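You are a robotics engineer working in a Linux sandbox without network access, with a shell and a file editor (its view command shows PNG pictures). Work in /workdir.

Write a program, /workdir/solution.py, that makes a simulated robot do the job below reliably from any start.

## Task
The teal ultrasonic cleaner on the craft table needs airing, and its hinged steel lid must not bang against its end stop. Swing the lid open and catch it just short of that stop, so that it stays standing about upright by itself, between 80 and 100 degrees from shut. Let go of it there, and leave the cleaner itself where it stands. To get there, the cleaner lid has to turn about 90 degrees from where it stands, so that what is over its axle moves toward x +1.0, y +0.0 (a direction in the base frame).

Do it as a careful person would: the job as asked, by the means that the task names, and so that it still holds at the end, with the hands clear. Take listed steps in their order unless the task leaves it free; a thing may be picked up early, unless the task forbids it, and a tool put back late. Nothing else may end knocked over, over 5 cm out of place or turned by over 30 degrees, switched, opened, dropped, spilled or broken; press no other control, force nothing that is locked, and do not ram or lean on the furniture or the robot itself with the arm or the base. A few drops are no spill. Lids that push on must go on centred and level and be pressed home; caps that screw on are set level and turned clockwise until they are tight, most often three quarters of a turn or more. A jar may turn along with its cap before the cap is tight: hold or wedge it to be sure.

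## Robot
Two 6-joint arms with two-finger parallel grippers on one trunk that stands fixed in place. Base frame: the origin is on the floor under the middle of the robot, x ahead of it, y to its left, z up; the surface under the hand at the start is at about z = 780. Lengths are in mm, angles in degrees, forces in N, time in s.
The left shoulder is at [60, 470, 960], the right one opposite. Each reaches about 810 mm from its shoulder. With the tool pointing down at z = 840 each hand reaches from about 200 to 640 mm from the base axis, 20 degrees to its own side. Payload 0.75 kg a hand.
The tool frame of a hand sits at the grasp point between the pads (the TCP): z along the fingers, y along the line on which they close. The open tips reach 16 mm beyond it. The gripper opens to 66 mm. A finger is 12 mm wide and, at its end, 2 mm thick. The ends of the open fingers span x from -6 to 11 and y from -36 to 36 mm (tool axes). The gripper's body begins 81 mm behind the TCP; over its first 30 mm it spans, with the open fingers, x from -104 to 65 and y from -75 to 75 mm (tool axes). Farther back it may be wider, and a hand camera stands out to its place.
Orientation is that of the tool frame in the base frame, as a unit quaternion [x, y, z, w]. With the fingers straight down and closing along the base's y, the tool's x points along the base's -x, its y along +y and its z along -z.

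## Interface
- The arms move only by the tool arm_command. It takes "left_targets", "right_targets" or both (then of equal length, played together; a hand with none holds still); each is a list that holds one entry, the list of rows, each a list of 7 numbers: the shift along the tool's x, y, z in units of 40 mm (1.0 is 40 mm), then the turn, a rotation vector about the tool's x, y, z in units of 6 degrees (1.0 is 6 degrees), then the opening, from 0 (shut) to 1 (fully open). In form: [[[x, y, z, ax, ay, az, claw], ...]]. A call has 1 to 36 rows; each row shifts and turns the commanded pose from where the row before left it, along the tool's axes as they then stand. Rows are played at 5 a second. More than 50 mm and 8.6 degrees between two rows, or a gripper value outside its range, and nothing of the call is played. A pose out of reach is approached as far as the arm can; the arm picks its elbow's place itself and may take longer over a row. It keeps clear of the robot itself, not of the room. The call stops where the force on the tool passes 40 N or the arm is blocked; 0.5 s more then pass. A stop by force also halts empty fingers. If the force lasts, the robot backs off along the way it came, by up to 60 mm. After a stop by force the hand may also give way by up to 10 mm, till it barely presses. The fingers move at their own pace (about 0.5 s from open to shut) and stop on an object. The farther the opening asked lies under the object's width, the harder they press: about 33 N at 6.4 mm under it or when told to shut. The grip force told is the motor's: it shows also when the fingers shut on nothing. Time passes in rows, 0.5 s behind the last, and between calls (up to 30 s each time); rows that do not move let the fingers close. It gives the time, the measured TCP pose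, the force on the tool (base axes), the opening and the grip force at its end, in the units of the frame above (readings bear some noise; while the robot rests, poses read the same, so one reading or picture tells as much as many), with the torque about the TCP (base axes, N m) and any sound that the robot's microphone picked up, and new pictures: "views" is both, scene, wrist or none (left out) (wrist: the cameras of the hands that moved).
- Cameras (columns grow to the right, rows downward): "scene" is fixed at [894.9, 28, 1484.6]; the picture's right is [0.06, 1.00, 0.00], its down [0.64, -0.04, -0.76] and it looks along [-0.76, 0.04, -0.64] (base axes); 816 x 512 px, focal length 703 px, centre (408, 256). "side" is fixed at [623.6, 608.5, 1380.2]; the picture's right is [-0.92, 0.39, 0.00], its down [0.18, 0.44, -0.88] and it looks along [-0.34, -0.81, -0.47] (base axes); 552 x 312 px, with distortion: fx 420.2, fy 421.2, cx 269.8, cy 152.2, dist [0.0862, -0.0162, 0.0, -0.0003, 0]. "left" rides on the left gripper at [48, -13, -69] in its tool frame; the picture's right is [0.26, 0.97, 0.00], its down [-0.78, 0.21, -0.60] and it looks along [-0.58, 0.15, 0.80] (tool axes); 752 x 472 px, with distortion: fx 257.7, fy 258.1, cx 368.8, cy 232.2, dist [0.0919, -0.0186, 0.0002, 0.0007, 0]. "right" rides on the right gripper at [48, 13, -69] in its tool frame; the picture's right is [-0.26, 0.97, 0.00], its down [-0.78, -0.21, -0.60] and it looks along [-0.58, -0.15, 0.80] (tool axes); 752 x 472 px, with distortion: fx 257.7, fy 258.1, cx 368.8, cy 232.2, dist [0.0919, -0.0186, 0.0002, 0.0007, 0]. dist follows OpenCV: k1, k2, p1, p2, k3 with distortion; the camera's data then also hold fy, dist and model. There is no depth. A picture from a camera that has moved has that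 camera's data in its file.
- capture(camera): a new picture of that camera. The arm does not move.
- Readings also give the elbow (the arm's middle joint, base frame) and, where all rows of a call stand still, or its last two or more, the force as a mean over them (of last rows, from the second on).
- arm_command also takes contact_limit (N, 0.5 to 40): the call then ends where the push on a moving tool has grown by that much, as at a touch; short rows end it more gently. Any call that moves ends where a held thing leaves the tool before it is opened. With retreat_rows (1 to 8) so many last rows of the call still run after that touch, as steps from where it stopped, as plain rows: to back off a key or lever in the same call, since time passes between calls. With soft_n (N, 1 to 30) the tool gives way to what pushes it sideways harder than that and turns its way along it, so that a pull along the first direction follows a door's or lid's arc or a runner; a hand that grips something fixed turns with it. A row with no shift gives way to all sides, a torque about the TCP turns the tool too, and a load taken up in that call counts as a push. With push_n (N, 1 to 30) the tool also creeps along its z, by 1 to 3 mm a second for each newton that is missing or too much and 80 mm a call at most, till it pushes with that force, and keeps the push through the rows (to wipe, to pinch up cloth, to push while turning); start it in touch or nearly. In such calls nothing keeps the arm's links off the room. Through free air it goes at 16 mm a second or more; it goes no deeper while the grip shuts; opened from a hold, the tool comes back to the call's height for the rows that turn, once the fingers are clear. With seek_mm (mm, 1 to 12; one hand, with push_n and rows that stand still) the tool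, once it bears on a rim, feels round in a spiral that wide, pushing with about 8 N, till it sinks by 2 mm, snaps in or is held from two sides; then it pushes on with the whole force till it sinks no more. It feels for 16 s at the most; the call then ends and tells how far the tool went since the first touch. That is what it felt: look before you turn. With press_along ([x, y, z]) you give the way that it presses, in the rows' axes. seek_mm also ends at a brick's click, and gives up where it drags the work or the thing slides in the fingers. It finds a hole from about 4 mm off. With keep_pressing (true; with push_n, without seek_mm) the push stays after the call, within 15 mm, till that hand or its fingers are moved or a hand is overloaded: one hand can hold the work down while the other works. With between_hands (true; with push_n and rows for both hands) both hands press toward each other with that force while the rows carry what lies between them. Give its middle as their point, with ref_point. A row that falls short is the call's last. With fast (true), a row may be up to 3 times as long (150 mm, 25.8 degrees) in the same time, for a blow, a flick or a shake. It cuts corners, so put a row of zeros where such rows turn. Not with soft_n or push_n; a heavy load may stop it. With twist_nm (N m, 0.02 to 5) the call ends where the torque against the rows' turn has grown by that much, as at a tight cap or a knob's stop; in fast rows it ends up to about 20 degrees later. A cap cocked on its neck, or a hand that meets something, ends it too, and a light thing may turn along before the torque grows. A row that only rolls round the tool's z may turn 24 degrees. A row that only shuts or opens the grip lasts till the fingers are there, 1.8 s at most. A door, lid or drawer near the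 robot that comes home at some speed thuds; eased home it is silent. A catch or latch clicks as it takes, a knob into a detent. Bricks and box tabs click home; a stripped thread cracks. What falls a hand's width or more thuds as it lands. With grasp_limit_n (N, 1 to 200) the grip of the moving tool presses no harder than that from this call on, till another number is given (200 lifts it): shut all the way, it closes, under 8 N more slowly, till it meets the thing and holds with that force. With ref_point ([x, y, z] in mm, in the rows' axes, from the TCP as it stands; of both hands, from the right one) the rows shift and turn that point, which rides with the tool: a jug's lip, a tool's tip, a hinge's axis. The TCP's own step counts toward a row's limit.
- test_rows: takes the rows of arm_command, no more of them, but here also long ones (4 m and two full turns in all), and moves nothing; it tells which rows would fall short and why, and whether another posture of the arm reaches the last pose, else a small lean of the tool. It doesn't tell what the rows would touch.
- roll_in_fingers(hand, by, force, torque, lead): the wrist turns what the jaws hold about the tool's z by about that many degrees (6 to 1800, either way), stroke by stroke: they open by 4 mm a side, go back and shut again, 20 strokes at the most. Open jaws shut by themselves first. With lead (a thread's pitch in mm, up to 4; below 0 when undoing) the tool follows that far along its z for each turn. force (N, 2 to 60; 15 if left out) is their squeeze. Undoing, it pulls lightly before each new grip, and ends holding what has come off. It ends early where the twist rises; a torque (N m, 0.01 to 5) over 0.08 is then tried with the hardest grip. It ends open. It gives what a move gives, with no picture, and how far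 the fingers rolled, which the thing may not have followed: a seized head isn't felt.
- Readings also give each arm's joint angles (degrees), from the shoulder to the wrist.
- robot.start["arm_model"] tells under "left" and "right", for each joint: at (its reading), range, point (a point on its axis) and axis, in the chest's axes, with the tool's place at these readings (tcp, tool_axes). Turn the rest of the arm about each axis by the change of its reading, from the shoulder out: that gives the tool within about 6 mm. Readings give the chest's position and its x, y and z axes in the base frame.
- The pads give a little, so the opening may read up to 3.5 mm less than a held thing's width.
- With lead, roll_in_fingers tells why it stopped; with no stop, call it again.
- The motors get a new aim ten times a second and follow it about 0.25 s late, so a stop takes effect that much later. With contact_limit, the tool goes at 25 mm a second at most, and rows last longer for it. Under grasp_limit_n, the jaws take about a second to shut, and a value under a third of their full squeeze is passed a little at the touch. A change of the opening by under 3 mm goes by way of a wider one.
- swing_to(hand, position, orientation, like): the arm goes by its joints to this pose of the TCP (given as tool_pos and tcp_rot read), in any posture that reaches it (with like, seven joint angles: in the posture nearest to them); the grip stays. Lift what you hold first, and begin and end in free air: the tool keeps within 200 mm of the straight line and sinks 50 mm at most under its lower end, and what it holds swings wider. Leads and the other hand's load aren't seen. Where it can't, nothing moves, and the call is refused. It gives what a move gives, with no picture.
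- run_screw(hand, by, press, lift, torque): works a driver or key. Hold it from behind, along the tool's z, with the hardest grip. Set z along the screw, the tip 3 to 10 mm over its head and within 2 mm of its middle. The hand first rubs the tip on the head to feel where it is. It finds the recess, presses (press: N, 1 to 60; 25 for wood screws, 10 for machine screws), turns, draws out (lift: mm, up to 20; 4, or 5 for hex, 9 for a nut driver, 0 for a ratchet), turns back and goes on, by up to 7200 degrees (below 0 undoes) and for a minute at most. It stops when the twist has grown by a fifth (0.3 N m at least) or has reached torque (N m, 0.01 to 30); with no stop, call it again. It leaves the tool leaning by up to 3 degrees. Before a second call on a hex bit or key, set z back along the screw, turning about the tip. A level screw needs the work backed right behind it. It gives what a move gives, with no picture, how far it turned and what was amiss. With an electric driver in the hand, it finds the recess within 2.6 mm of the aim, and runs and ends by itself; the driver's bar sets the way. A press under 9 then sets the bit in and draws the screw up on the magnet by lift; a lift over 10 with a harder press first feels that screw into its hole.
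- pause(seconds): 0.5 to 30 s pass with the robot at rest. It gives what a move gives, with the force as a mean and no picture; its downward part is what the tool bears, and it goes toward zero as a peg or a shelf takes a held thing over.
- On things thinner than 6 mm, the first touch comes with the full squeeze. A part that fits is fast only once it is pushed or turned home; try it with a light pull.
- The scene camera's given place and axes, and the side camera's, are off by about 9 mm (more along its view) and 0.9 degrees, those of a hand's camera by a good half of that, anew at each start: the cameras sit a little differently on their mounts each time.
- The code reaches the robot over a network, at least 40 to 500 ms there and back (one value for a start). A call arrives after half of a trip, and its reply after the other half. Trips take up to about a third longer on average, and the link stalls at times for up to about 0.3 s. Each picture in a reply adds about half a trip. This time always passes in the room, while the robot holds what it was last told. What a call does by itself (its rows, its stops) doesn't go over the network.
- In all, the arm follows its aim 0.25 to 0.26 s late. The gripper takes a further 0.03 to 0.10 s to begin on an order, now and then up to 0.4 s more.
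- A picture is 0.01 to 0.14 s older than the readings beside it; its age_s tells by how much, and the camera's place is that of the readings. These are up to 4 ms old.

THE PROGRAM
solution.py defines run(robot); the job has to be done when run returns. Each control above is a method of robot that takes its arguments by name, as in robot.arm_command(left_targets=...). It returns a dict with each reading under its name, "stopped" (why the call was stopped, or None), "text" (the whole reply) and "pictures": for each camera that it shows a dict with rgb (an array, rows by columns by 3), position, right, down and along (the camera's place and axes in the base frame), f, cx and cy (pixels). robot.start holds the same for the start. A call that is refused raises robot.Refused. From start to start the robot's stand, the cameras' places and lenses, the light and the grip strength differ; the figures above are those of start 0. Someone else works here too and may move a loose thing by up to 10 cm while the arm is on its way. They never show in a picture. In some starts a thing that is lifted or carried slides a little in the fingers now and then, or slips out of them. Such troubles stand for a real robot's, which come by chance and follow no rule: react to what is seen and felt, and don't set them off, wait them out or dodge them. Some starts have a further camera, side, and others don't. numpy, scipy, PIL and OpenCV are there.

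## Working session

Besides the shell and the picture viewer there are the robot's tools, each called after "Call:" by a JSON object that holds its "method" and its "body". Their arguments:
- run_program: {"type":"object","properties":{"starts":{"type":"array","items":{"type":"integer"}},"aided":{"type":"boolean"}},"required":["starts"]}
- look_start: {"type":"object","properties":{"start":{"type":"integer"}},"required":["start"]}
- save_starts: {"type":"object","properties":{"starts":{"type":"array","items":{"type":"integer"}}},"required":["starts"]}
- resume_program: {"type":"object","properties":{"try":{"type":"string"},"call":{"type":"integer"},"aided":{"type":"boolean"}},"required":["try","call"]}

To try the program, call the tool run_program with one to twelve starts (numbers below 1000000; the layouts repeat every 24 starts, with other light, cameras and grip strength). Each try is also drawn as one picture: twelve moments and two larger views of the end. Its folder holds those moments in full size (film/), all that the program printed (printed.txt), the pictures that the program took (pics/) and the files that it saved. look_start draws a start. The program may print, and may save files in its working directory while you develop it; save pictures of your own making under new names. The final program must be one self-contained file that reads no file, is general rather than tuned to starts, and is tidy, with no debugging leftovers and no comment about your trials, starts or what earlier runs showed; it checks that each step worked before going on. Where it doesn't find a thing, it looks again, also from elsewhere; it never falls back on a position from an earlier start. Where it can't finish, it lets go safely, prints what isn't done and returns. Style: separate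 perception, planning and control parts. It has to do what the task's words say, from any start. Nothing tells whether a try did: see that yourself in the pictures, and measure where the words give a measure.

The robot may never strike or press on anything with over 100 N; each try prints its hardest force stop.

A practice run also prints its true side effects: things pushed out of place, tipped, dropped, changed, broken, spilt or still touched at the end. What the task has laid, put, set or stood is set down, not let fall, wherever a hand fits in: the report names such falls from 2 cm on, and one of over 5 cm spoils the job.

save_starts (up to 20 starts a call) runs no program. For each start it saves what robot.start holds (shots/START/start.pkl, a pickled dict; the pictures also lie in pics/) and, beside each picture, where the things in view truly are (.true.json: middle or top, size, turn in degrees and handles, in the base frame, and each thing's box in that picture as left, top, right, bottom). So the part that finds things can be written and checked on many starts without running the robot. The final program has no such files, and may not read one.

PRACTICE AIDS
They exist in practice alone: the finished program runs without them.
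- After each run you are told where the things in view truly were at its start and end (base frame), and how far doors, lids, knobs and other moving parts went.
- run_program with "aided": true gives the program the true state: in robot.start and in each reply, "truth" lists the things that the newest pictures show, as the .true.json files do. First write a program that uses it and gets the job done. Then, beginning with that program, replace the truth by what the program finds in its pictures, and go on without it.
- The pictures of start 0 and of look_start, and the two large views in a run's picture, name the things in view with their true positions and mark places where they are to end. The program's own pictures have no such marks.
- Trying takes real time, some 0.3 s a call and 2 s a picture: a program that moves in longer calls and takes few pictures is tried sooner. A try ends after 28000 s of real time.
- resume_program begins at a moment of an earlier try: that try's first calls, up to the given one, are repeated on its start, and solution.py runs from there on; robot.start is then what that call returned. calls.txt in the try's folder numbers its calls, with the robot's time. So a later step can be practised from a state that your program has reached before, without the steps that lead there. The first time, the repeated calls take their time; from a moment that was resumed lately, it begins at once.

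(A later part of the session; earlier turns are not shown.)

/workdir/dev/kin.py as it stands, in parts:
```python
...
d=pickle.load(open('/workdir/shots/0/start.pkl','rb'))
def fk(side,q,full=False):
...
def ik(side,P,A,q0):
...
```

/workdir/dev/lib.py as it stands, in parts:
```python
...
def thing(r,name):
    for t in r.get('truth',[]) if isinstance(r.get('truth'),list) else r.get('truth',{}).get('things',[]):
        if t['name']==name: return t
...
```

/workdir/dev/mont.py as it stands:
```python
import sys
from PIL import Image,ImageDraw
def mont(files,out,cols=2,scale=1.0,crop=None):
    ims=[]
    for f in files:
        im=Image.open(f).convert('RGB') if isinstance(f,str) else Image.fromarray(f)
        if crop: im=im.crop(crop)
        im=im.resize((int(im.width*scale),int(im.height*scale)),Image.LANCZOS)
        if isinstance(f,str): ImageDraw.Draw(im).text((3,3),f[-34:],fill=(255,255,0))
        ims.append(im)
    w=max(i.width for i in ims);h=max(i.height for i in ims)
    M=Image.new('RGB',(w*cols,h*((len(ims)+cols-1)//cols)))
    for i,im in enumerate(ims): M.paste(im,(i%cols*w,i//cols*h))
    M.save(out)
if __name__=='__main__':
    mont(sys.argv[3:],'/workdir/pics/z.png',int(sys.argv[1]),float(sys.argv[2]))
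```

```bash
cd /workdir/dev; cat > an.py <<'E'
import kin,glob,pickle,numpy as np
from kin import *
np.set_printoptions(precision=2,suppress=True,linewidth=170)
idx=[0,1,3,4,5,6]
for n,f in enumerate(sorted(glob.glob('id_*.pkl'))):
    am,log=pickle.load(open(f,'rb'));kin.d['arm_model']=am
    E=[];Q=[];fe=[]
    for L in log:
        q=np.array(L['right_joint angles']);P=np.array(L['right_tool_pos']);R=Rot.from_quat(L['right_tcp_rot']).as_matrix()
        qm,_=ik('right',P,R,q);qc,_=ik('right',L['P'],L['R'],q)
        fe.append(fk('right',q)[0]-P)
        E.append((qc-qm)[idx]);Q.append(qc[idx])
    E=np.array(E);Q=np.array(Q);dQ=np.diff(Q,axis=0,prepend=Q[:1])
    print(f,'fk err',np.mean(fe,0),np.std(fe,0))
    r=np.array([L['tag']=='rnd' for L in log])
    for j in range(6):
        p=r&(dQ[:,j]>2.5);m=r&(dQ[:,j]<-2.5)
        print('  j',j,'+',E[p,j].mean().round(2),E[p,j].std().round(2),'-',E[m,j].mean().round(2),E[m,j].std().round(2))
    if n==0:
        for i in list(range(1,32))+list(range(62,66)): print(log[i]['tag'],dQ[i],E[i],np.array(log[i]['right_tool_pos'])-log[i]['P'])
E
python3 an.py
```

```text
id_2683.pkl fk err [-0.02  0.03  0.03] [0.24 0.24 0.31]
  j 0 + 0.13 0.05 - -0.19 0.11
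  j 1 + 0.62 0.14 - -1.76 0.16
  j 2 + 0.67 0.18 - -0.54 0.28
  j 3 + 0.46 0.22 - -0.43 0.15
  j 4 + 0.11 0.18 - -0.23 0.34
  j 5 + 0.4 0.16 - -0.38 0.18
c [  6.47   9.39  20.06 -49.09 -40.36  28.9 ] [ 0.18  0.9   0.31 -0.51 -0.61  0.4 ] [ 0.6 -2.1  8.6]
ax2 [ 0.   -0.33 -0.49  0.37  0.54 -0.72] [ 0.15  0.57 -0.43  0.14  0.08 -0.01] [ 0.6 -2.4  2.8]
ax2 [ 0.   -0.32 -0.51  0.36  0.55 -0.72] [ 0.14  0.24 -0.72  0.25  0.1  -0.2 ] [ 0.3 -3.3 -1.6]
ax2 [ 0.   -0.31 -0.53  0.35  0.56 -0.71] [ 0.11 -0.06 -0.67  0.24  0.18 -0.23] [ 0.2 -2.5 -4. ]
ax2 [ 0.   -0.29 -0.54  0.34  0.56 -0.71] [ 0.12 -0.29 -0.7   0.18  0.24 -0.06] [ 0.2 -2.4 -6.3]
ax2 [ 0.   -0.28 -0.56  0.33  0.57 -0.7 ] [ 0.06 -0.62 -0.77  0.24  0.1  -0.37] [-0.1 -2.6 -9.5]
ax2 [-0.    0.28  0.56 -0.33 -0.57  0.7 ] [ 0.08 -0.26 -0.25 -0.12 -0.27  0.3 ] [-0.1 -2.2 -4.1]
ax2 [-0.    0.29  0.54 -0.34 -0.56  0.71] [ 0.07 -0.03  0.35 -0.09 -0.42  0.28] [ 0.8 -0.5  1.6]
ax2 [-0.    0.31  0.53 -0.35 -0.56  0.71] [ 0.06  0.27  0.5  -0.13 -0.33  0.3 ] [0.9 0.3 5. ]
ax2 [-0.    0.32  0.51 -0.36 -0.55  0.72] [ 0.05  0.6   0.42 -0.13 -0.44  0.32] [ 0.7 -0.4  7.5]
ax2 [-0.    0.33  0.49 -0.37 -0.54  0.72] [ 0.05  0.8   0.47 -0.24 -0.54  0.37] [ 0.5 -0.5  9.2]
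ax2 [-0.    0.34  0.48 -0.37 -0.53  0.72] [ 0.04  0.68  0.44 -0.19 -0.41  0.36] [0.6 0.  8.2]
ax2 [-0.    0.35  0.46 -0.38 -0.53  0.73] [ 0.    0.62  0.53 -0.2  -0.45  0.36] [0.5 0.5 8.1]
ax2 [-0.    0.37  0.44 -0.39 -0.52  0.73] [ 0.02  0.64  0.6  -0.26 -0.49  0.46] [0.7 0.6 8.6]
ax2 [-0.    0.38  0.43 -0.4  -0.51  0.74] [ 0.01  0.62  0.64 -0.15 -0.47  0.52] [1.  1.  8.9]
ax2 [-0.    0.39  0.41 -0.41 -0.51  0.74] [ 0.05  0.6   0.73 -0.32 -0.49  0.68] [1.1 1.2 8.9]
ax2 [ 0.   -0.39 -0.41  0.41  0.51 -0.74] [0.04 0.19 0.26 0.13 0.05 0.11] [1.  1.1 3.4]
ax2 [ 0.   -0.38 -0.43  0.4   0.51 -0.74] [ 0.02 -0.13 -0.28  0.23  0.11 -0.18] [ 0.1 -0.9 -2.3]
ax2 [ 0.   -0.37 -0.44  0.39  0.52 -0.73] [ 0.03 -0.43 -0.62  0.23  0.24 -0.09] [-0.4 -1.9 -6.9]
ax2 [ 0.   -0.35 -0.46  0.38  0.53 -0.73] [ 0.03 -0.81 -0.49  0.22  0.19 -0.16] [-0.2 -1.5 -9.5]
ax2 [ 0.   -0.34 -0.48  0.37  0.53 -0.72] [-0.01 -1.13 -0.63  0.31  0.15 -0.41] [ -0.5  -1.9 -13. ]
ax0 [-0.58  0.36 -0.58  0.11 -0.27 -0.61] [-0.23 -0.79 -0.87  0.28 -0.14 -0.33] [ -2.6  -2.6 -11.5]
ax0 [-0.58  0.37 -0.6   0.12 -0.26 -0.62] [-0.22 -0.36 -0.73  0.15 -0.28 -0.23] [-2.6 -2.5 -7.2]
ax0 [-0.57  0.38 -0.62  0.13 -0.25 -0.62] [-0.14 -0.02 -0.82  0.21 -0.21 -0.23] [-2.1 -3.1 -4.6]
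ax0 [-0.57  0.39 -0.63  0.14 -0.24 -0.63] [-0.18  0.45 -0.87  0.25 -0.12 -0.29] [-2.4 -2.8 -0.6]
ax0 [-0.56  0.4  -0.65  0.15 -0.23 -0.63] [-0.23  0.56 -0.46  0.19 -0.32 -0.16] [-2.2 -1.6  2.6]
ax0 [ 0.56 -0.4   0.65 -0.15  0.23  0.63] [ 0.11  0.18  0.15  0.05 -0.09  0.37] [ 1.1 -0.4  2.6]
ax0 [ 0.57 -0.39  0.63 -0.14  0.24  0.63] [ 0.07 -0.3   0.53 -0.08  0.    0.19] [1.3 1.7 0.3]
ax0 [ 0.57 -0.38  0.62 -0.13  0.25  0.62] [ 0.12 -0.65  0.66 -0.1   0.02  0.29] [ 1.9  2.  -2.1]
ax0 [ 0.58 -0.37  0.6  -0.12  0.26  0.62] [ 0.15 -0.99  0.65 -0.23  0.13  0.46] [ 1.8  2.3 -5.4]
ax0 [ 0.58 -0.36  0.58 -0.11  0.27  0.61] [ 0.28 -1.33  0.36 -0.06  0.3   0.45] [ 2.6  1.  -9.7]
rnd [  3.65   5.14  14.19 -36.72   2.78  36.28] [ 0.15  0.47  0.83 -0.7  -0.11  0.52] [1.81 1.31 6.83]
claw [ 0. -0.  0.  0.  0.  0.] [ 0.15  0.49  0.26  0.02  0.04 -0.1 ] [1.51 0.51 5.43]
pause [-0. -0.  0. -0. -0.  0.] [ 0.12  0.28  0.32 -0.04 -0.13 -0.08] [1.41 0.31 4.13]
rnd [ -5.26  -2.82 -18.64  32.05  -2.73 -36.39] [-0.02 -1.43 -0.82  0.6   0.44 -0.22] [ -0.19  -0.96 -16.76]
id_2770.pkl fk err [-0.08  0.05  0.04] [0.26 0.25 0.34]
  j 0 + 0.17 0.12 - -0.32 0.16
  j 1 + 0.81 0.22 - -1.41 0.18
  j 2 + 0.66 0.23 - -0.82 0.39
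  j 3 + 0.39 0.2 - -0.63 0.19
  j 4 + 0.31 0.08 - -0.41 0.42
  j 5 + 0.52 0.24 - -0.46 0.29
id_2956.pkl fk err [ 0.05 -0.    0.12] [0.22 0.25 0.31]
  j 0 + 0.16 0.09 - -0.32 0.12
  j 1 + 0.38 0.17 - -1.65 0.12
  j 2 + 0.69 0.2 - -0.42 0.28
  j 3 + 0.34 0.22 - -0.43 0.21
  j 4 + 0.29 0.16 - -0.37 0.12
  j 5 + 0.41 0.24 - -0.2 0.19
```

```bash
cd /workdir; mkdir -p data; cat > dev/ctl.py <<'E'
import numpy as np
from scipy.spatial.transform import Rotation

def frame(turn=(0, 0, 0), shift=(0, 0, 0)):
    T = np.eye(4)
    T[:3, :3] = Rotation.from_rotvec(np.array(turn, float), degrees=True).as_matrix()
    T[:3, 3] = shift
    return T
def turn_of(T): return Rotation.from_matrix(T[:3, :3]).as_rotvec(degrees=True)
def apply(T, p): return np.asarray(p, float) @ T[:3, :3].T + T[:3, 3]
inv = np.linalg.inv
def between(A, B, step, turn_step):
    turn, shift = turn_of(inv(A) @ B), B[:3, 3] - A[:3, 3]
    n = int(max(1, np.ceil(np.linalg.norm(shift) / step), np.ceil(np.linalg.norm(turn) / turn_step)))
    return [frame(shift=shift * k / n) @ A @ frame(turn * k / n) for k in range(1, n + 1)]

class Kinematics:
    def __init__(self, start, side):
        m = start["arm_model"][side]
        self.used = [i for i, a in enumerate(m["axis"]) if np.linalg.norm(a) > 0.5]
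        self.at, self.range, self.points, self.axes = (np.array(m[k], float)[self.used] for k in ("at", "range", "point", "axis"))
        self.axes /= np.linalg.norm(self.axes, axis=1, keepdims=True)
        self.chest, self.tool = frame(shift=start["chest position"]), frame(shift=m["tcp"])
        self.chest[:3, :3] = Rotation.from_matrix(np.transpose(start["chest axes"])).as_matrix()
        self.tool[:3, :3] = Rotation.from_matrix(np.transpose(m["tool_axes"])).as_matrix()
    def forward(self, q, jacobian=False):
        T, axes, points = self.chest, [], []
        for axis, point, angle in zip(self.axes, self.points, q - self.at):
            axes.append(T[:3, :3] @ axis); points.append(apply(T, point))
            T = T @ frame(axis * angle, point) @ frame(shift=-point)
        T = T @ self.tool
        if not jacobian: return T
        return T, np.hstack([np.radians(np.cross(axes, T[:3, 3] - np.array(points))), axes]).T
    def inverse(self, pose, q):
        for _ in range(40):
            T, J = self.forward(q, True)
            miss = np.r_[pose[:3, 3] - T[:3, 3], turn_of(pose @ inv(T))]
            if np.abs(miss).max() < 0.01:
                ok = np.all(q > self.range[:, 0] + 3) and np.all(q < self.range[:, 1] - 3) and q[2] > 22
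                return q if ok else None
            step = np.linalg.solve(J.T @ J + 1e-4 * np.eye(6), J.T @ miss)
            q = q + step * min(1, 15 / np.abs(step).max())
        return None

class Arm:
    PLAY = np.array([0.2, 1.1, 0.62, 0.45, 0.3, 0.4])
    def __init__(self, robot, side):
        self.robot, self.side, self.reply = robot, side, robot.start
        self.kin = Kinematics(robot.start, side)
        self.command = self.pose(); self.claw = 1.0
        self.sag = np.array([0, -0.5, 0, 0, 0, 0])
    def pose(self):
        T = frame(shift=self.reply[self.side + "_tool_pos"])
        T[:3, :3] = Rotation.from_quat(self.reply[self.side + "_tcp_rot"]).as_matrix()
        return T
    def joints(self):
        return np.array(self.reply[self.side + "_joint angles"])[self.kin.used]
    def move(self, poses, step=25, claw=None, **options):
        if claw is not None: self.claw = claw
        q, here, aims = self.joints(), self.pose(), []
        qc = self.kin.inverse(self.command, q)
        q = self.kin.inverse(here, q)
        lead = np.clip((qc - q - self.sag) / self.PLAY, -1, 1)
        q0=q
        for goal in poses:
            for here in between(here, goal, step, step / 4):
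                nxt = self.kin.inverse(here, q)
                if nxt is None: raise RuntimeError(f"out of reach {here[:3,3]}")
                lead, q = np.clip(lead + (nxt - q) / 0.08, -1, 1), nxt
                aims.append(self.kin.forward(q + self.sag + lead * self.PLAY))
        self.play(aims, **options)
        if not self.reply["stopped"]:
            moved = (np.abs(lead) == 1) & (np.abs(q-q0) > 1)
            self.sag = self.sag + 0.6 * moved * (q - self.kin.inverse(self.pose(), q))
        return self.reply
    def grip(self, claw, **options):
        self.claw = claw
        self.play([self.command] * 3, **options)
    def play(self, aims, views=None, **options):
        rows = []
        for aim in aims:
            for pose in between(self.command, aim, 45, 8):
                d = inv(self.command) @ pose
                rows.append([*map(float, d[:3, 3] / 40), *map(float, turn_of(d) / 6), self.claw])
                self.command = pose
        for i in range(0, len(rows), 36):
            if views and i + 36 >= len(rows): options["views"] = views
            self.reply = self.robot.arm_command(**{self.side + "_targets": [rows[i:i + 36]]}, **options)
            if self.reply["stopped"]:
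                self.command = self.pose(); break
E
cat > solution.py <<'E'
import sys,os,pickle
sys.path.insert(0,'/workdir/dev')
from ctl import *
from lib import thing
def run(robot):
    key=int(robot.start['pictures']['scene']['position'][0]*10)
    out=open(f'/workdir/data/a_{key}.txt','w');log=[]
    l=thing(robot.start,'cleaner lid');piv=np.array(l['pivot'])
    side='right' if piv[1]<=0 else 'left';s=1 if side=='right' else -1
    def T(p,tilt): return frame(shift=piv+p)@frame([0,180-tilt,0])
    o=Arm(robot,'left' if s>0 else 'right');o.move([frame([0,180,0],[230,s*300,1100])])
    a=Arm(robot,side)
    def rec(tag,goal):
        L=a.reply;e=a.pose()[:3,3]-goal[:3,3];l=thing(L,'cleaner lid');c=thing(L,'ultrasonic cleaner')
        print(tag,L['time'],e.round(1),turn_of(a.pose()@inv(goal)).round(1),'w',L[side+'_grip_width'],L[side+'_finger_force'],'el',a.joints()[2],L['stopped'],l and l['now'],c and (c['centre'],c['yaw']),file=out,flush=True)
        log.append((tag,side,dict(L)))
    def go(tag,poses,**k):
        a.move(poses,views='both',**k);rec(tag,poses[-1])
    H=frame(shift=piv);turn=lambda t:H@frame([0,t,0])@inv(H)
    go('look',[T([-165,0,125],35)])
    G=T([-107,0,20],45)
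    go('mid',[frame(shift=[0,0,12])@G@frame(shift=[0,0,-60])])
    go('near',[G@frame(shift=[0,0,-28])],step=10)
    go('at',[G],step=6)
    a.grip(0,grasp_limit_n=6,views='both');rec('grip',G)
    G=a.pose();c=G@frame(shift=[0,0,7])
    def arc(t):
        p=(turn(t)@c)[:3,3];R=frame([0,t*.5,0])@G;R[:3,3]=p;return R@frame(shift=[0,0,-7])
    go('th18',[arc(t) for t in range(3,19,3)]);go('th36',[arc(t) for t in range(21,37,3)])
    a.grip(1,grasp_limit_n=200,views='both');rec('open',arc(36))
    go('back',[frame(shift=[-45,0,20])@a.pose(),T([-170,0,125],45)])
    tip=lambda t,r=92:T(apply(frame([0,t,0]),[-r,0,-2]),70)@frame(shift=[0,0,-16])
    go('pre',[frame(shift=[-65,0,15])@tip(22)])
    go('under',[tip(22)],step=10)
    for t0,t1 in ((22,45),(45,60),(60,75),(75,90)):
        go(f'push{t1}',[tip(t) for t in np.linspace(t0,t1,6)[1:]])
    go('off',[frame(shift=[-50,0,0])@a.pose()],step=10)
    go('look',[T([-150,0,130],50)])
    robot.pause(seconds=20)
    go('end',[T([-180,0,140],45)])
    pickle.dump((dict(robot.start),log),open(f'/workdir/data/a_{key}.pkl','wb'))
E
```

```text
(no output)
```

Call:
{"method": "run_program", "body": {"starts": [1,3], "aided": true}}

```text
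start 1: the program ran to its end; ended at 61 s after 20 calls; force stops 0; side effects: none; picture: runs/006_start1/film.png
truly, at the start (base frame, mm): cleaner lid middle [469.0, 0.0, 879.0], turned to -0.0 degrees (shut 0.0, open 105.0); cleaner start key middle [401.0, -50.0, 875.0], slid to -0.0 (shut 0.0, open 2.0); ultrasonic cleaner middle [456.0, 0.0, 827.0], turned -90.0 degrees; ultrasonic cleaner cord middle [567.0, -55.0, 800.0]; blue bead jar lid middle [300.0, -410.0, 837.0], turned -90.0 degrees; brass bead bangle middle [525.0, -230.0, 783.0], turned -90.0 degrees; blue bead jar middle [300.0, -410.0, 810.0], turned -90.0 degrees; bead dish middle [450.0, -370.0, 796.0], turned -90.0 degrees
truly, at the end (base frame, mm): cleaner lid middle [469.0, 1.0, 879.0], turned to -0.0 degrees (shut 0.0, open 105.0); cleaner start key middle [401.0, -49.0, 875.0], slid to -0.0 (shut 0.0, open 2.0); ultrasonic cleaner middle [456.0, 1.0, 827.0], turned -90.0 degrees; ultrasonic cleaner cord middle [567.0, -55.0, 800.0]; ultrasonic cleaner plug middle [650.0, -30.0, 801.0], turned -89.0 degrees; brass bead bangle middle [525.0, -230.0, 783.0], turned -90.0 degrees; bead box lid middle [621.0, 173.0, 805.0], turned to -0.0 degrees (shut 0.0, open 170.0); red bead box middle [621.0, 170.0, 792.0], turned -91.0 degrees
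truly, parts that move: cleaner lid turns from 0 (shut) to 105 (open) degrees: -0 at the start, -0 to -0 on the way, -0 at the end; cleaner start key slides from 0 (shut) to 2 (open) mm: -0 at the start, -0 to -0 on the way, -0 at the end; bead box lid turns from 0 (shut) to 170 (open) degrees: -0 at the start, -0 to -0 on the way, -0 at the end; bead scale tare button slides from 0 (shut) to 2 (open) mm: -0 at the start, -0 to -0 on the way, -0 at the end

start 3: the program ran to its end; ended at 68 s after 20 calls; force stops 0; side effects: none; picture: runs/006_start3/film.png
truly, at the start (base frame, mm): cleaner lid middle [469.0, 50.0, 879.0], turned to -0.0 degrees (shut 0.0, open 105.0); cleaner start key middle [401.0, 0.0, 875.0], slid to -0.0 (shut 0.0, open 2.0); ultrasonic cleaner middle [456.0, 50.0, 827.0], turned -90.0 degrees; blue bead jar lid middle [300.0, -360.0, 837.0], turned -90.0 degrees; blue bead jar middle [300.0, -360.0, 810.0], turned -90.0 degrees; brass bead bangle middle [525.0, -180.0, 783.0], turned -90.0 degrees; bead dish middle [450.0, -320.0, 796.0], turned -90.0 degrees; ultrasonic cleaner cord middle [567.0, -5.0, 800.0]; red bead jar lid middle [320.0, -480.0, 837.0], turned -90.0 degrees
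truly, at the end (base frame, mm): cleaner lid middle [524.0, 50.0, 935.0], turned to 88.8 degrees (shut 0.0, open 105.0); cleaner start key middle [401.0, 0.0, 875.0], slid to -0.0 (shut 0.0, open 2.0); ultrasonic cleaner middle [456.0, 50.0, 827.0], turned -90.0 degrees; blue bead jar lid middle [300.0, -360.0, 837.0], turned -90.0 degrees; blue bead jar middle [300.0, -360.0, 810.0], turned -90.0 degrees; ultrasonic cleaner cord middle [567.0, -5.0, 800.0]; red bead jar lid middle [320.0, -480.0, 837.0], turned -90.0 degrees; red bead jar middle [320.0, -480.0, 810.0], turned -90.0 degrees; brass bead bangle middle [525.0, -180.0, 783.0], turned -90.0 degrees; ultrasonic cleaner plug middle [650.0, 20.0, 801.0], turned -89.0 degrees; bead dish middle [450.0, -320.0, 796.0], turned -90.0 degrees; bead box lid middle [621.0, 223.0, 805.0], turned to -0.0 degrees (shut 0.0, open 170.0); red bead box middle [621.0, 220.0, 792.0], turned -91.0 degrees; teaspoon middle [350.0, -570.0, 787.0], turned 0.0 degrees; bead scale tare button middle [604.0, -225.0, 799.0], slid to -0.0 (shut 0.0, open 2.0); rose bead packet middle [490.0, -500.0, 785.0], turned -95.0 degrees
truly, parts that move: cleaner lid turns from 0 (shut) to 105 (open) degrees: -0 at the start, -0 to 88.8 on the way, 88.8 at the end; cleaner start key slides from 0 (shut) to 2 (open) mm: -0 at the start, -0 to -0 on the way, -0 at the end; bead box lid turns from 0 (shut) to 170 (open) degrees: -0 at the start, -0 to -0 on the way, -0 at the end; bead scale tare button slides from 0 (shut) to 2 (open) mm: -0 at the start, -0 to -0 on the way, -0 at the end
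```

```bash
cd /workdir; cat data/a_*.txt
```

```text
look 4.5 [-2.1  0.3 -0.2] [ 0.3  0.3 -0.1] w 65.9 0.1 el 78.7 None -0.0 ([456.0, 50.0, 827.0], -90.0)
mid 6.3 [-0.6 -0.1 -1. ] [-0.1  0.1 -0.1] w 65.9 0.1 el 88.4 None -0.0 ([456.0, 50.0, 827.0], -90.0)
near 8.5 [ 3.1 -1.9  2.2] [-0.6 -0.3  0.2] w 65.9 0.0 el 87.4 None -0.0 ([456.0, 50.0, 827.0], -90.0)
at 10.8 [ 2.3 -2.2  4.3] [-0.6 -0.5  0.4] w 65.9 0.1 el 85.9 None -0.0 ([456.0, 50.0, 827.0], -90.0)
grip 17.4 [7.4 3.  2.9] [-0.2 -0.3  1. ] w 40.8 3.9 el 85.8 None -0.0 ([456.0, 49.0, 829.0], -90.0)
th18 19.8 [ 0.6  2.6 -2.1] [0.  0.6 0.4] w 31.9 5.6 el 76.8 None 16.3 ([456.0, 49.0, 829.0], -90.0)
th36 22.3 [1.5 0.6 1.6] [-0.2 -0.3  0.2] w 31.9 5.9 el 62.4 None 35.8 ([456.0, 49.0, 828.0], -90.0)
open 24.4 [ 2.1 -1.3  2.9] [-0.5  0.1  0. ] w 66.0 0.1 el 61.6 None 35.2 ([456.0, 50.0, 827.0], -90.0)
back 26.6 [-1.6 -2.1  0.3] [-0.3 -0.  -0.5] w 66.0 0.1 el 85.2 None 33.2 ([456.0, 50.0, 827.0], -90.0)
pre 28.7 [-1.9 -1.   1.4] [-0.3 -0.  -0. ] w 66.0 0.0 el 99.0 None 33.2 ([456.0, 50.0, 827.0], -90.0)
under 31.4 [ 0.5 -2.4  2.9] [-0.2 -0.5 -0.4] w 66.0 0.1 el 93.2 None 33.2 ([456.0, 50.0, 827.0], -90.0)
push45 33.6 [ 0.2 -0.8 -2.7] [0.2 0.8 0.3] w 66.0 0.1 el 89.9 None 45.8 ([456.0, 50.0, 827.0], -90.0)
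push60 35.8 [ 0.3 -0.5 -1.3] [-0.1  0.2 -0.2] w 66.0 0.2 el 87.3 None 60.5 ([456.0, 50.0, 827.0], -90.0)
push75 38.1 [-0.7 -0.3  1.2] [-0.2 -0.5  0. ] w 66.0 0.2 el 83.8 None 74.3 ([456.0, 50.0, 827.0], -90.0)
push90 40.3 [ 1.  -0.8  1.3] [ 0.1 -0.   0.1] w 66.0 0.1 el 79.0 None 88.6 ([456.0, 50.0, 827.0], -90.0)
off 42.8 [-0.8  1.9 -2.9] [ 0.5 -0.4 -0.3] w 66.0 0.1 el 87.9 None 88.8 ([456.0, 50.0, 827.0], -90.0)
look 44.9 [1.6 0.  4.2] [ 0.  -0.7 -0.4] w 66.0 0.0 el 85.2 None 88.8 ([456.0, 50.0, 827.0], -90.0)
end 67.4 [-1.4  0.2  1.6] [ 0.3 -0.1 -0. ] w 66.0 0.1 el 84.1 None 88.8 ([456.0, 50.0, 827.0], -90.0)
look 4.3 [-1.7  1.1 -0.3] [-0.   0.2 -0.3] w 65.8 0.0 el 62.1 None -0.0 ([456.0, 0.0, 827.0], -90.0)
mid 5.7 [-0.7 -3.5  0.9] [ 0.   0.4 -0.1] w 65.8 0.0 el 74.1 None -0.0 ([456.0, 0.0, 827.0], -90.0)
near 7.5 [1.7 0.8 1.5] [ 0.  -0.3  0. ] w 65.8 0.0 el 72.7 None -0.0 ([456.0, 0.0, 827.0], -90.0)
at 9.3 [-3.2  2.8  6.4] [ 0.3 -0.6 -0.1] w 65.8 0.3 el 71.2 None -0.0 ([456.0, 0.0, 827.0], -90.0)
grip 15.5 [-2.7  3.7  6.8] [ 0.5 -0.5 -0. ] w 64.4 4.8 el 71.2 None -0.0 ([456.0, 1.0, 828.0], -90.0)
th18 17.9 [ 3.1 -1.1 -3.7] [0.1 0.5 0.1] w 39.6 0.0 el 60.0 None -0.0 ([456.0, 1.0, 827.0], -90.0)
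th36 20.3 [ 2.6  0.7 -3.2] [-0.3  0.1 -0.2] w 0.0 25.2 el 37.9 None -0.0 ([456.0, 1.0, 827.0], -90.0)
open 22.1 [ 3.   0.7 -3.5] [-0.1  0.2 -0.2] w 66.1 0.1 el 37.9 None -0.0 ([456.0, 1.0, 827.0], -90.0)
back 23.9 [-0.8 -0.8 -1.2] [ 0.1 -0.4  0.1] w 66.1 0.1 el 70.9 None -0.0 ([456.0, 1.0, 827.0], -90.0)
pre 25.5 [ 2.  -0.6 -0.4] [-0.2  0.3  0.4] w 66.1 0.0 el 85.3 None -0.0 ([456.0, 1.0, 827.0], -90.0)
under 27.7 [1.4 1.4 1.6] [-0.2 -0.   0.5] w 66.1 0.0 el 79.0 None -0.0 ([456.0, 1.0, 827.0], -90.0)
push45 29.5 [-1.9 -0.2 -3.1] [-0.   0.7 -0.2] w 66.1 0.0 el 75.7 None -0.0 ([456.0, 1.0, 827.0], -90.0)
push60 31.3 [-1.2 -1.2 -2.9] [ 0.1  0.1 -0.1] w 66.1 0.0 el 73.0 None -0.0 ([456.0, 1.0, 827.0], -90.0)
push75 33.1 [0.1 1.5 0.5] [ 0.2  0.1 -0.1] w 66.1 0.1 el 67.5 None -0.0 ([456.0, 1.0, 827.0], -90.0)
push90 34.9 [ 0.5  1.2 -0.3] [ 0.2 -0.  -0.1] w 66.1 0.0 el 63.0 None -0.0 ([456.0, 1.0, 827.0], -90.0)
off 37.0 [ 0.4 -1.3 -0.9] [-0.6 -0.6  0. ] w 66.1 0.0 el 72.2 None -0.0 ([456.0, 1.0, 827.0], -90.0)
look 38.6 [-1.   0.6 -0.1] [ 0.  -0.4  0. ] w 66.1 0.2 el 70.2 None -0.0 ([456.0, 1.0, 827.0], -90.0)
end 60.5 [-0.6  0.2  0.1] [ 0.2  0.2 -0.2] w 66.1 0.0 el 68.9 None -0.0 ([456.0, 1.0, 827.0], -90.0)
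```

```bash
cd /workdir; ls data; python3 -c "
import sys,pickle,glob;sys.path.insert(0,'dev')
from mont import mont
ims=[]
for f,tags in (('data/a_7833.pkl',['look','at']),('data/a_6725.pkl',['grip','back','pre','push90','off','end'])):
    st,log=pickle.load(open(f,'rb'))
    for t in tags:
        ims.append([L['pictures'][side]['rgb'] for tag,side,L in log if tag==t][0])
mont(ims,'pics/z.png',2,.8)
"
```

```text
a_6725.pkl
a_6725.txt
a_7833.pkl
a_7833.txt
```

View /workdir/pics/z.png

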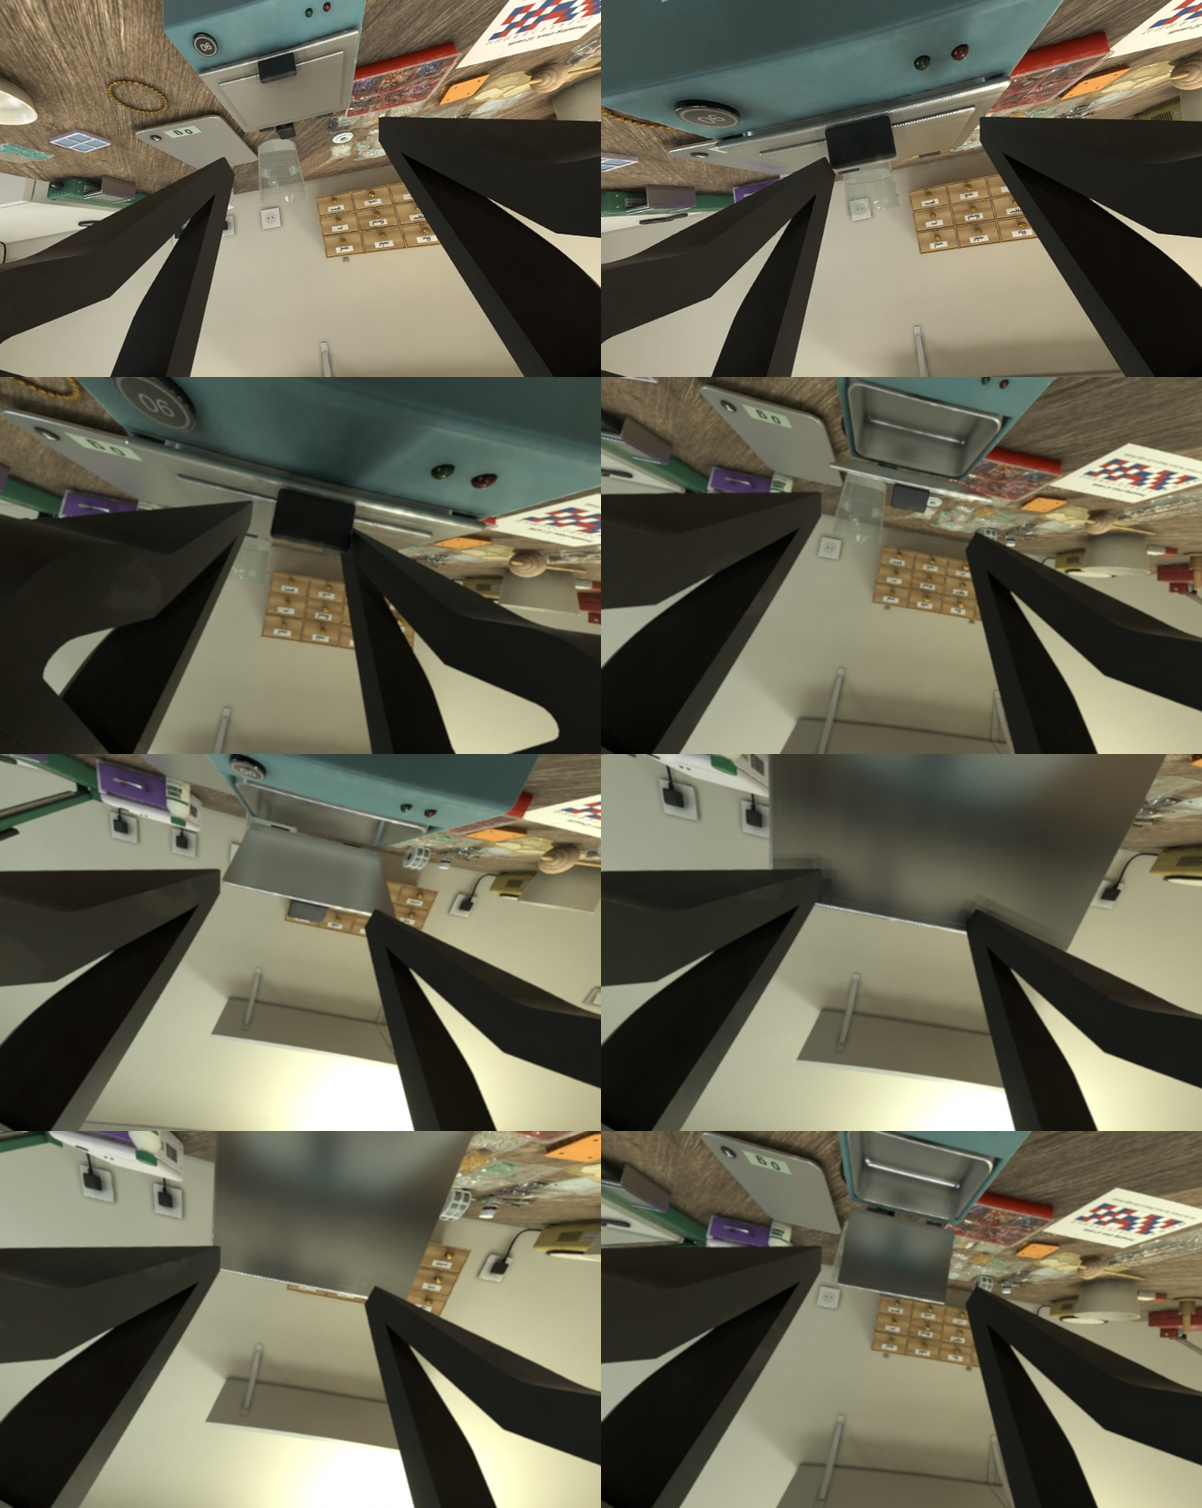

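```bash
cd /workdir; cat > dev/t1.py <<'E'
import sys,pickle,glob,json;sys.path.insert(0,'dev')
from mont import mont
import numpy as np,cv2
def teal(rgb):
    x=np.log(cv2.GaussianBlur(rgb.astype(np.float32),(0,0),1)+12)
    return (x[...,1]+x[...,2])/2-x[...,0]
ims=[]
for s in (0,2,3,5,12,13,14,17,22,23,30,35):
    d=pickle.load(open(f'shots/{s}/start.pkl','rb'))
    b=[t for t in json.load(open(f'shots/{s}/pics/000_scene.true.json'))['things'] if t['name']=='ultrasonic cleaner'][0]['box']
    cx=(b[0]+b[2])//2
    im=d['pictures']['scene']['rgb'][-220:,max(0,cx-120):cx+120]
    t=teal(im)
    ims+=[im,cv2.applyColorMap(np.clip((t+.5)*255,0,255).astype(np.uint8),cv2.COLORMAP_TURBO)[...,::-1].copy()]
mont(ims,'pics/z.png',6,1)
E
python3 dev/t1.py
```

```text
(no output)
```

View /workdir/pics/z.png

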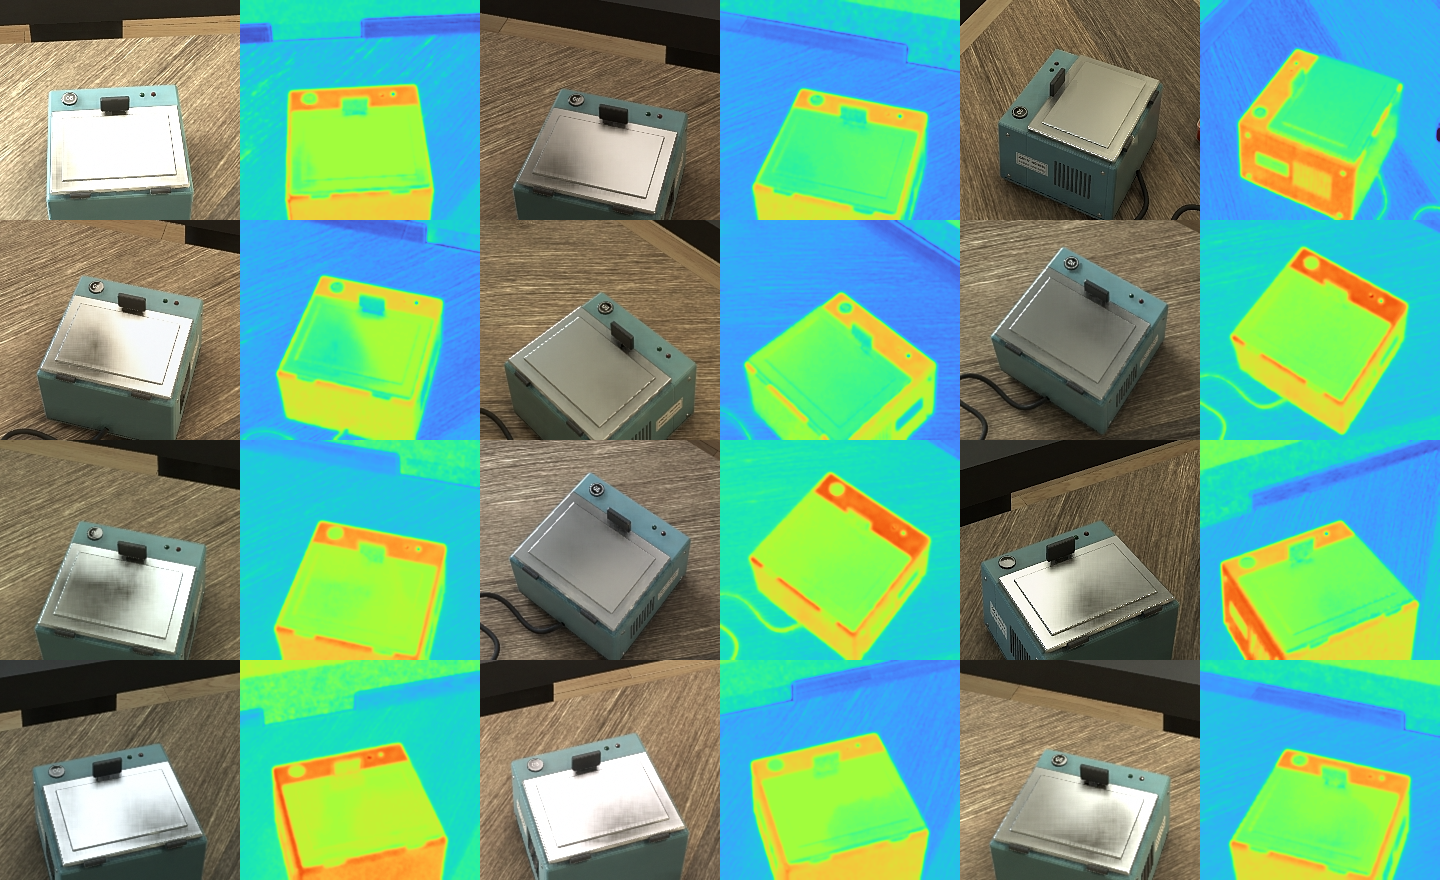

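```bash
cd /workdir; cat > dev/t2.py <<'E'
import sys,pickle;sys.path.insert(0,'dev')
from mont import mont
from ctl import *
import numpy as np,cv2
np.set_printoptions(precision=1,suppress=True,linewidth=170)
def camT(p):
    T=frame(shift=p['position']);T[:3,:3]=Rotation.from_matrix(np.c_[p['right'],p['down'],p['along']]).as_matrix();return T
def toolT(d,side):
    T=frame(shift=d[side+'_tool_pos']);T[:3,:3]=Rotation.from_quat(d[side+'_tcp_rot']).as_matrix();return T
ims=[];M=[]
for s in range(40):
    d=pickle.load(open(f'shots/{s}/start.pkl','rb'))
    for side in ('left','right'):
        p=d['pictures'][side];C=inv(toolT(d,side))@camT(p)
        M.append(np.r_[C[:3,3]*[1,1 if side=='right' else -1,1],np.degrees(np.arccos(C[2,2])),p['f'],p['dist'][0]*100])
        if s in(1,5,7,10) :
            K=np.array([[p['f'],0,p['cx']],[0,p['fy'],p['cy']],[0,0,1]])
            im=cv2.resize((255*(p['rgb']/255.)**.55).astype(np.uint8),None,fx=3,fy=3,interpolation=cv2.INTER_CUBIC)
            for sg in(1,-1):
                pts=np.array([[6,33*sg,-14],[6,33*sg,16],[-6,33*sg,16],[-6,33*sg,-14]])
                uv=cv2.projectPoints(apply(inv(C),pts),np.zeros(3),np.zeros(3),K,p['dist'])[0][:,0]*3
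                cv2.polylines(im,[uv.astype(np.int32)],False,(255,0,0))
                c=uv[1:3].mean(0).astype(int)
                ims.append(im[c[1]-110:c[1]+150,c[0]-170:c[0]+170].copy())
M=np.array(M);print(M.mean(0),M.std(0),M.min(0),M.max(0))
mont(ims,'pics/z.png',4,1)
E
python3 dev/t2.py
```

```text
[ 47.7  12.7 -68.7  36.7 257.7   9.2] [0.7 0.4 0.7 0.1 0.  0. ] [ 43.7  11.6 -69.3  36.5 257.7   9.2] [ 48.9  13.5 -64.1  36.8 257.7   9.2]
```

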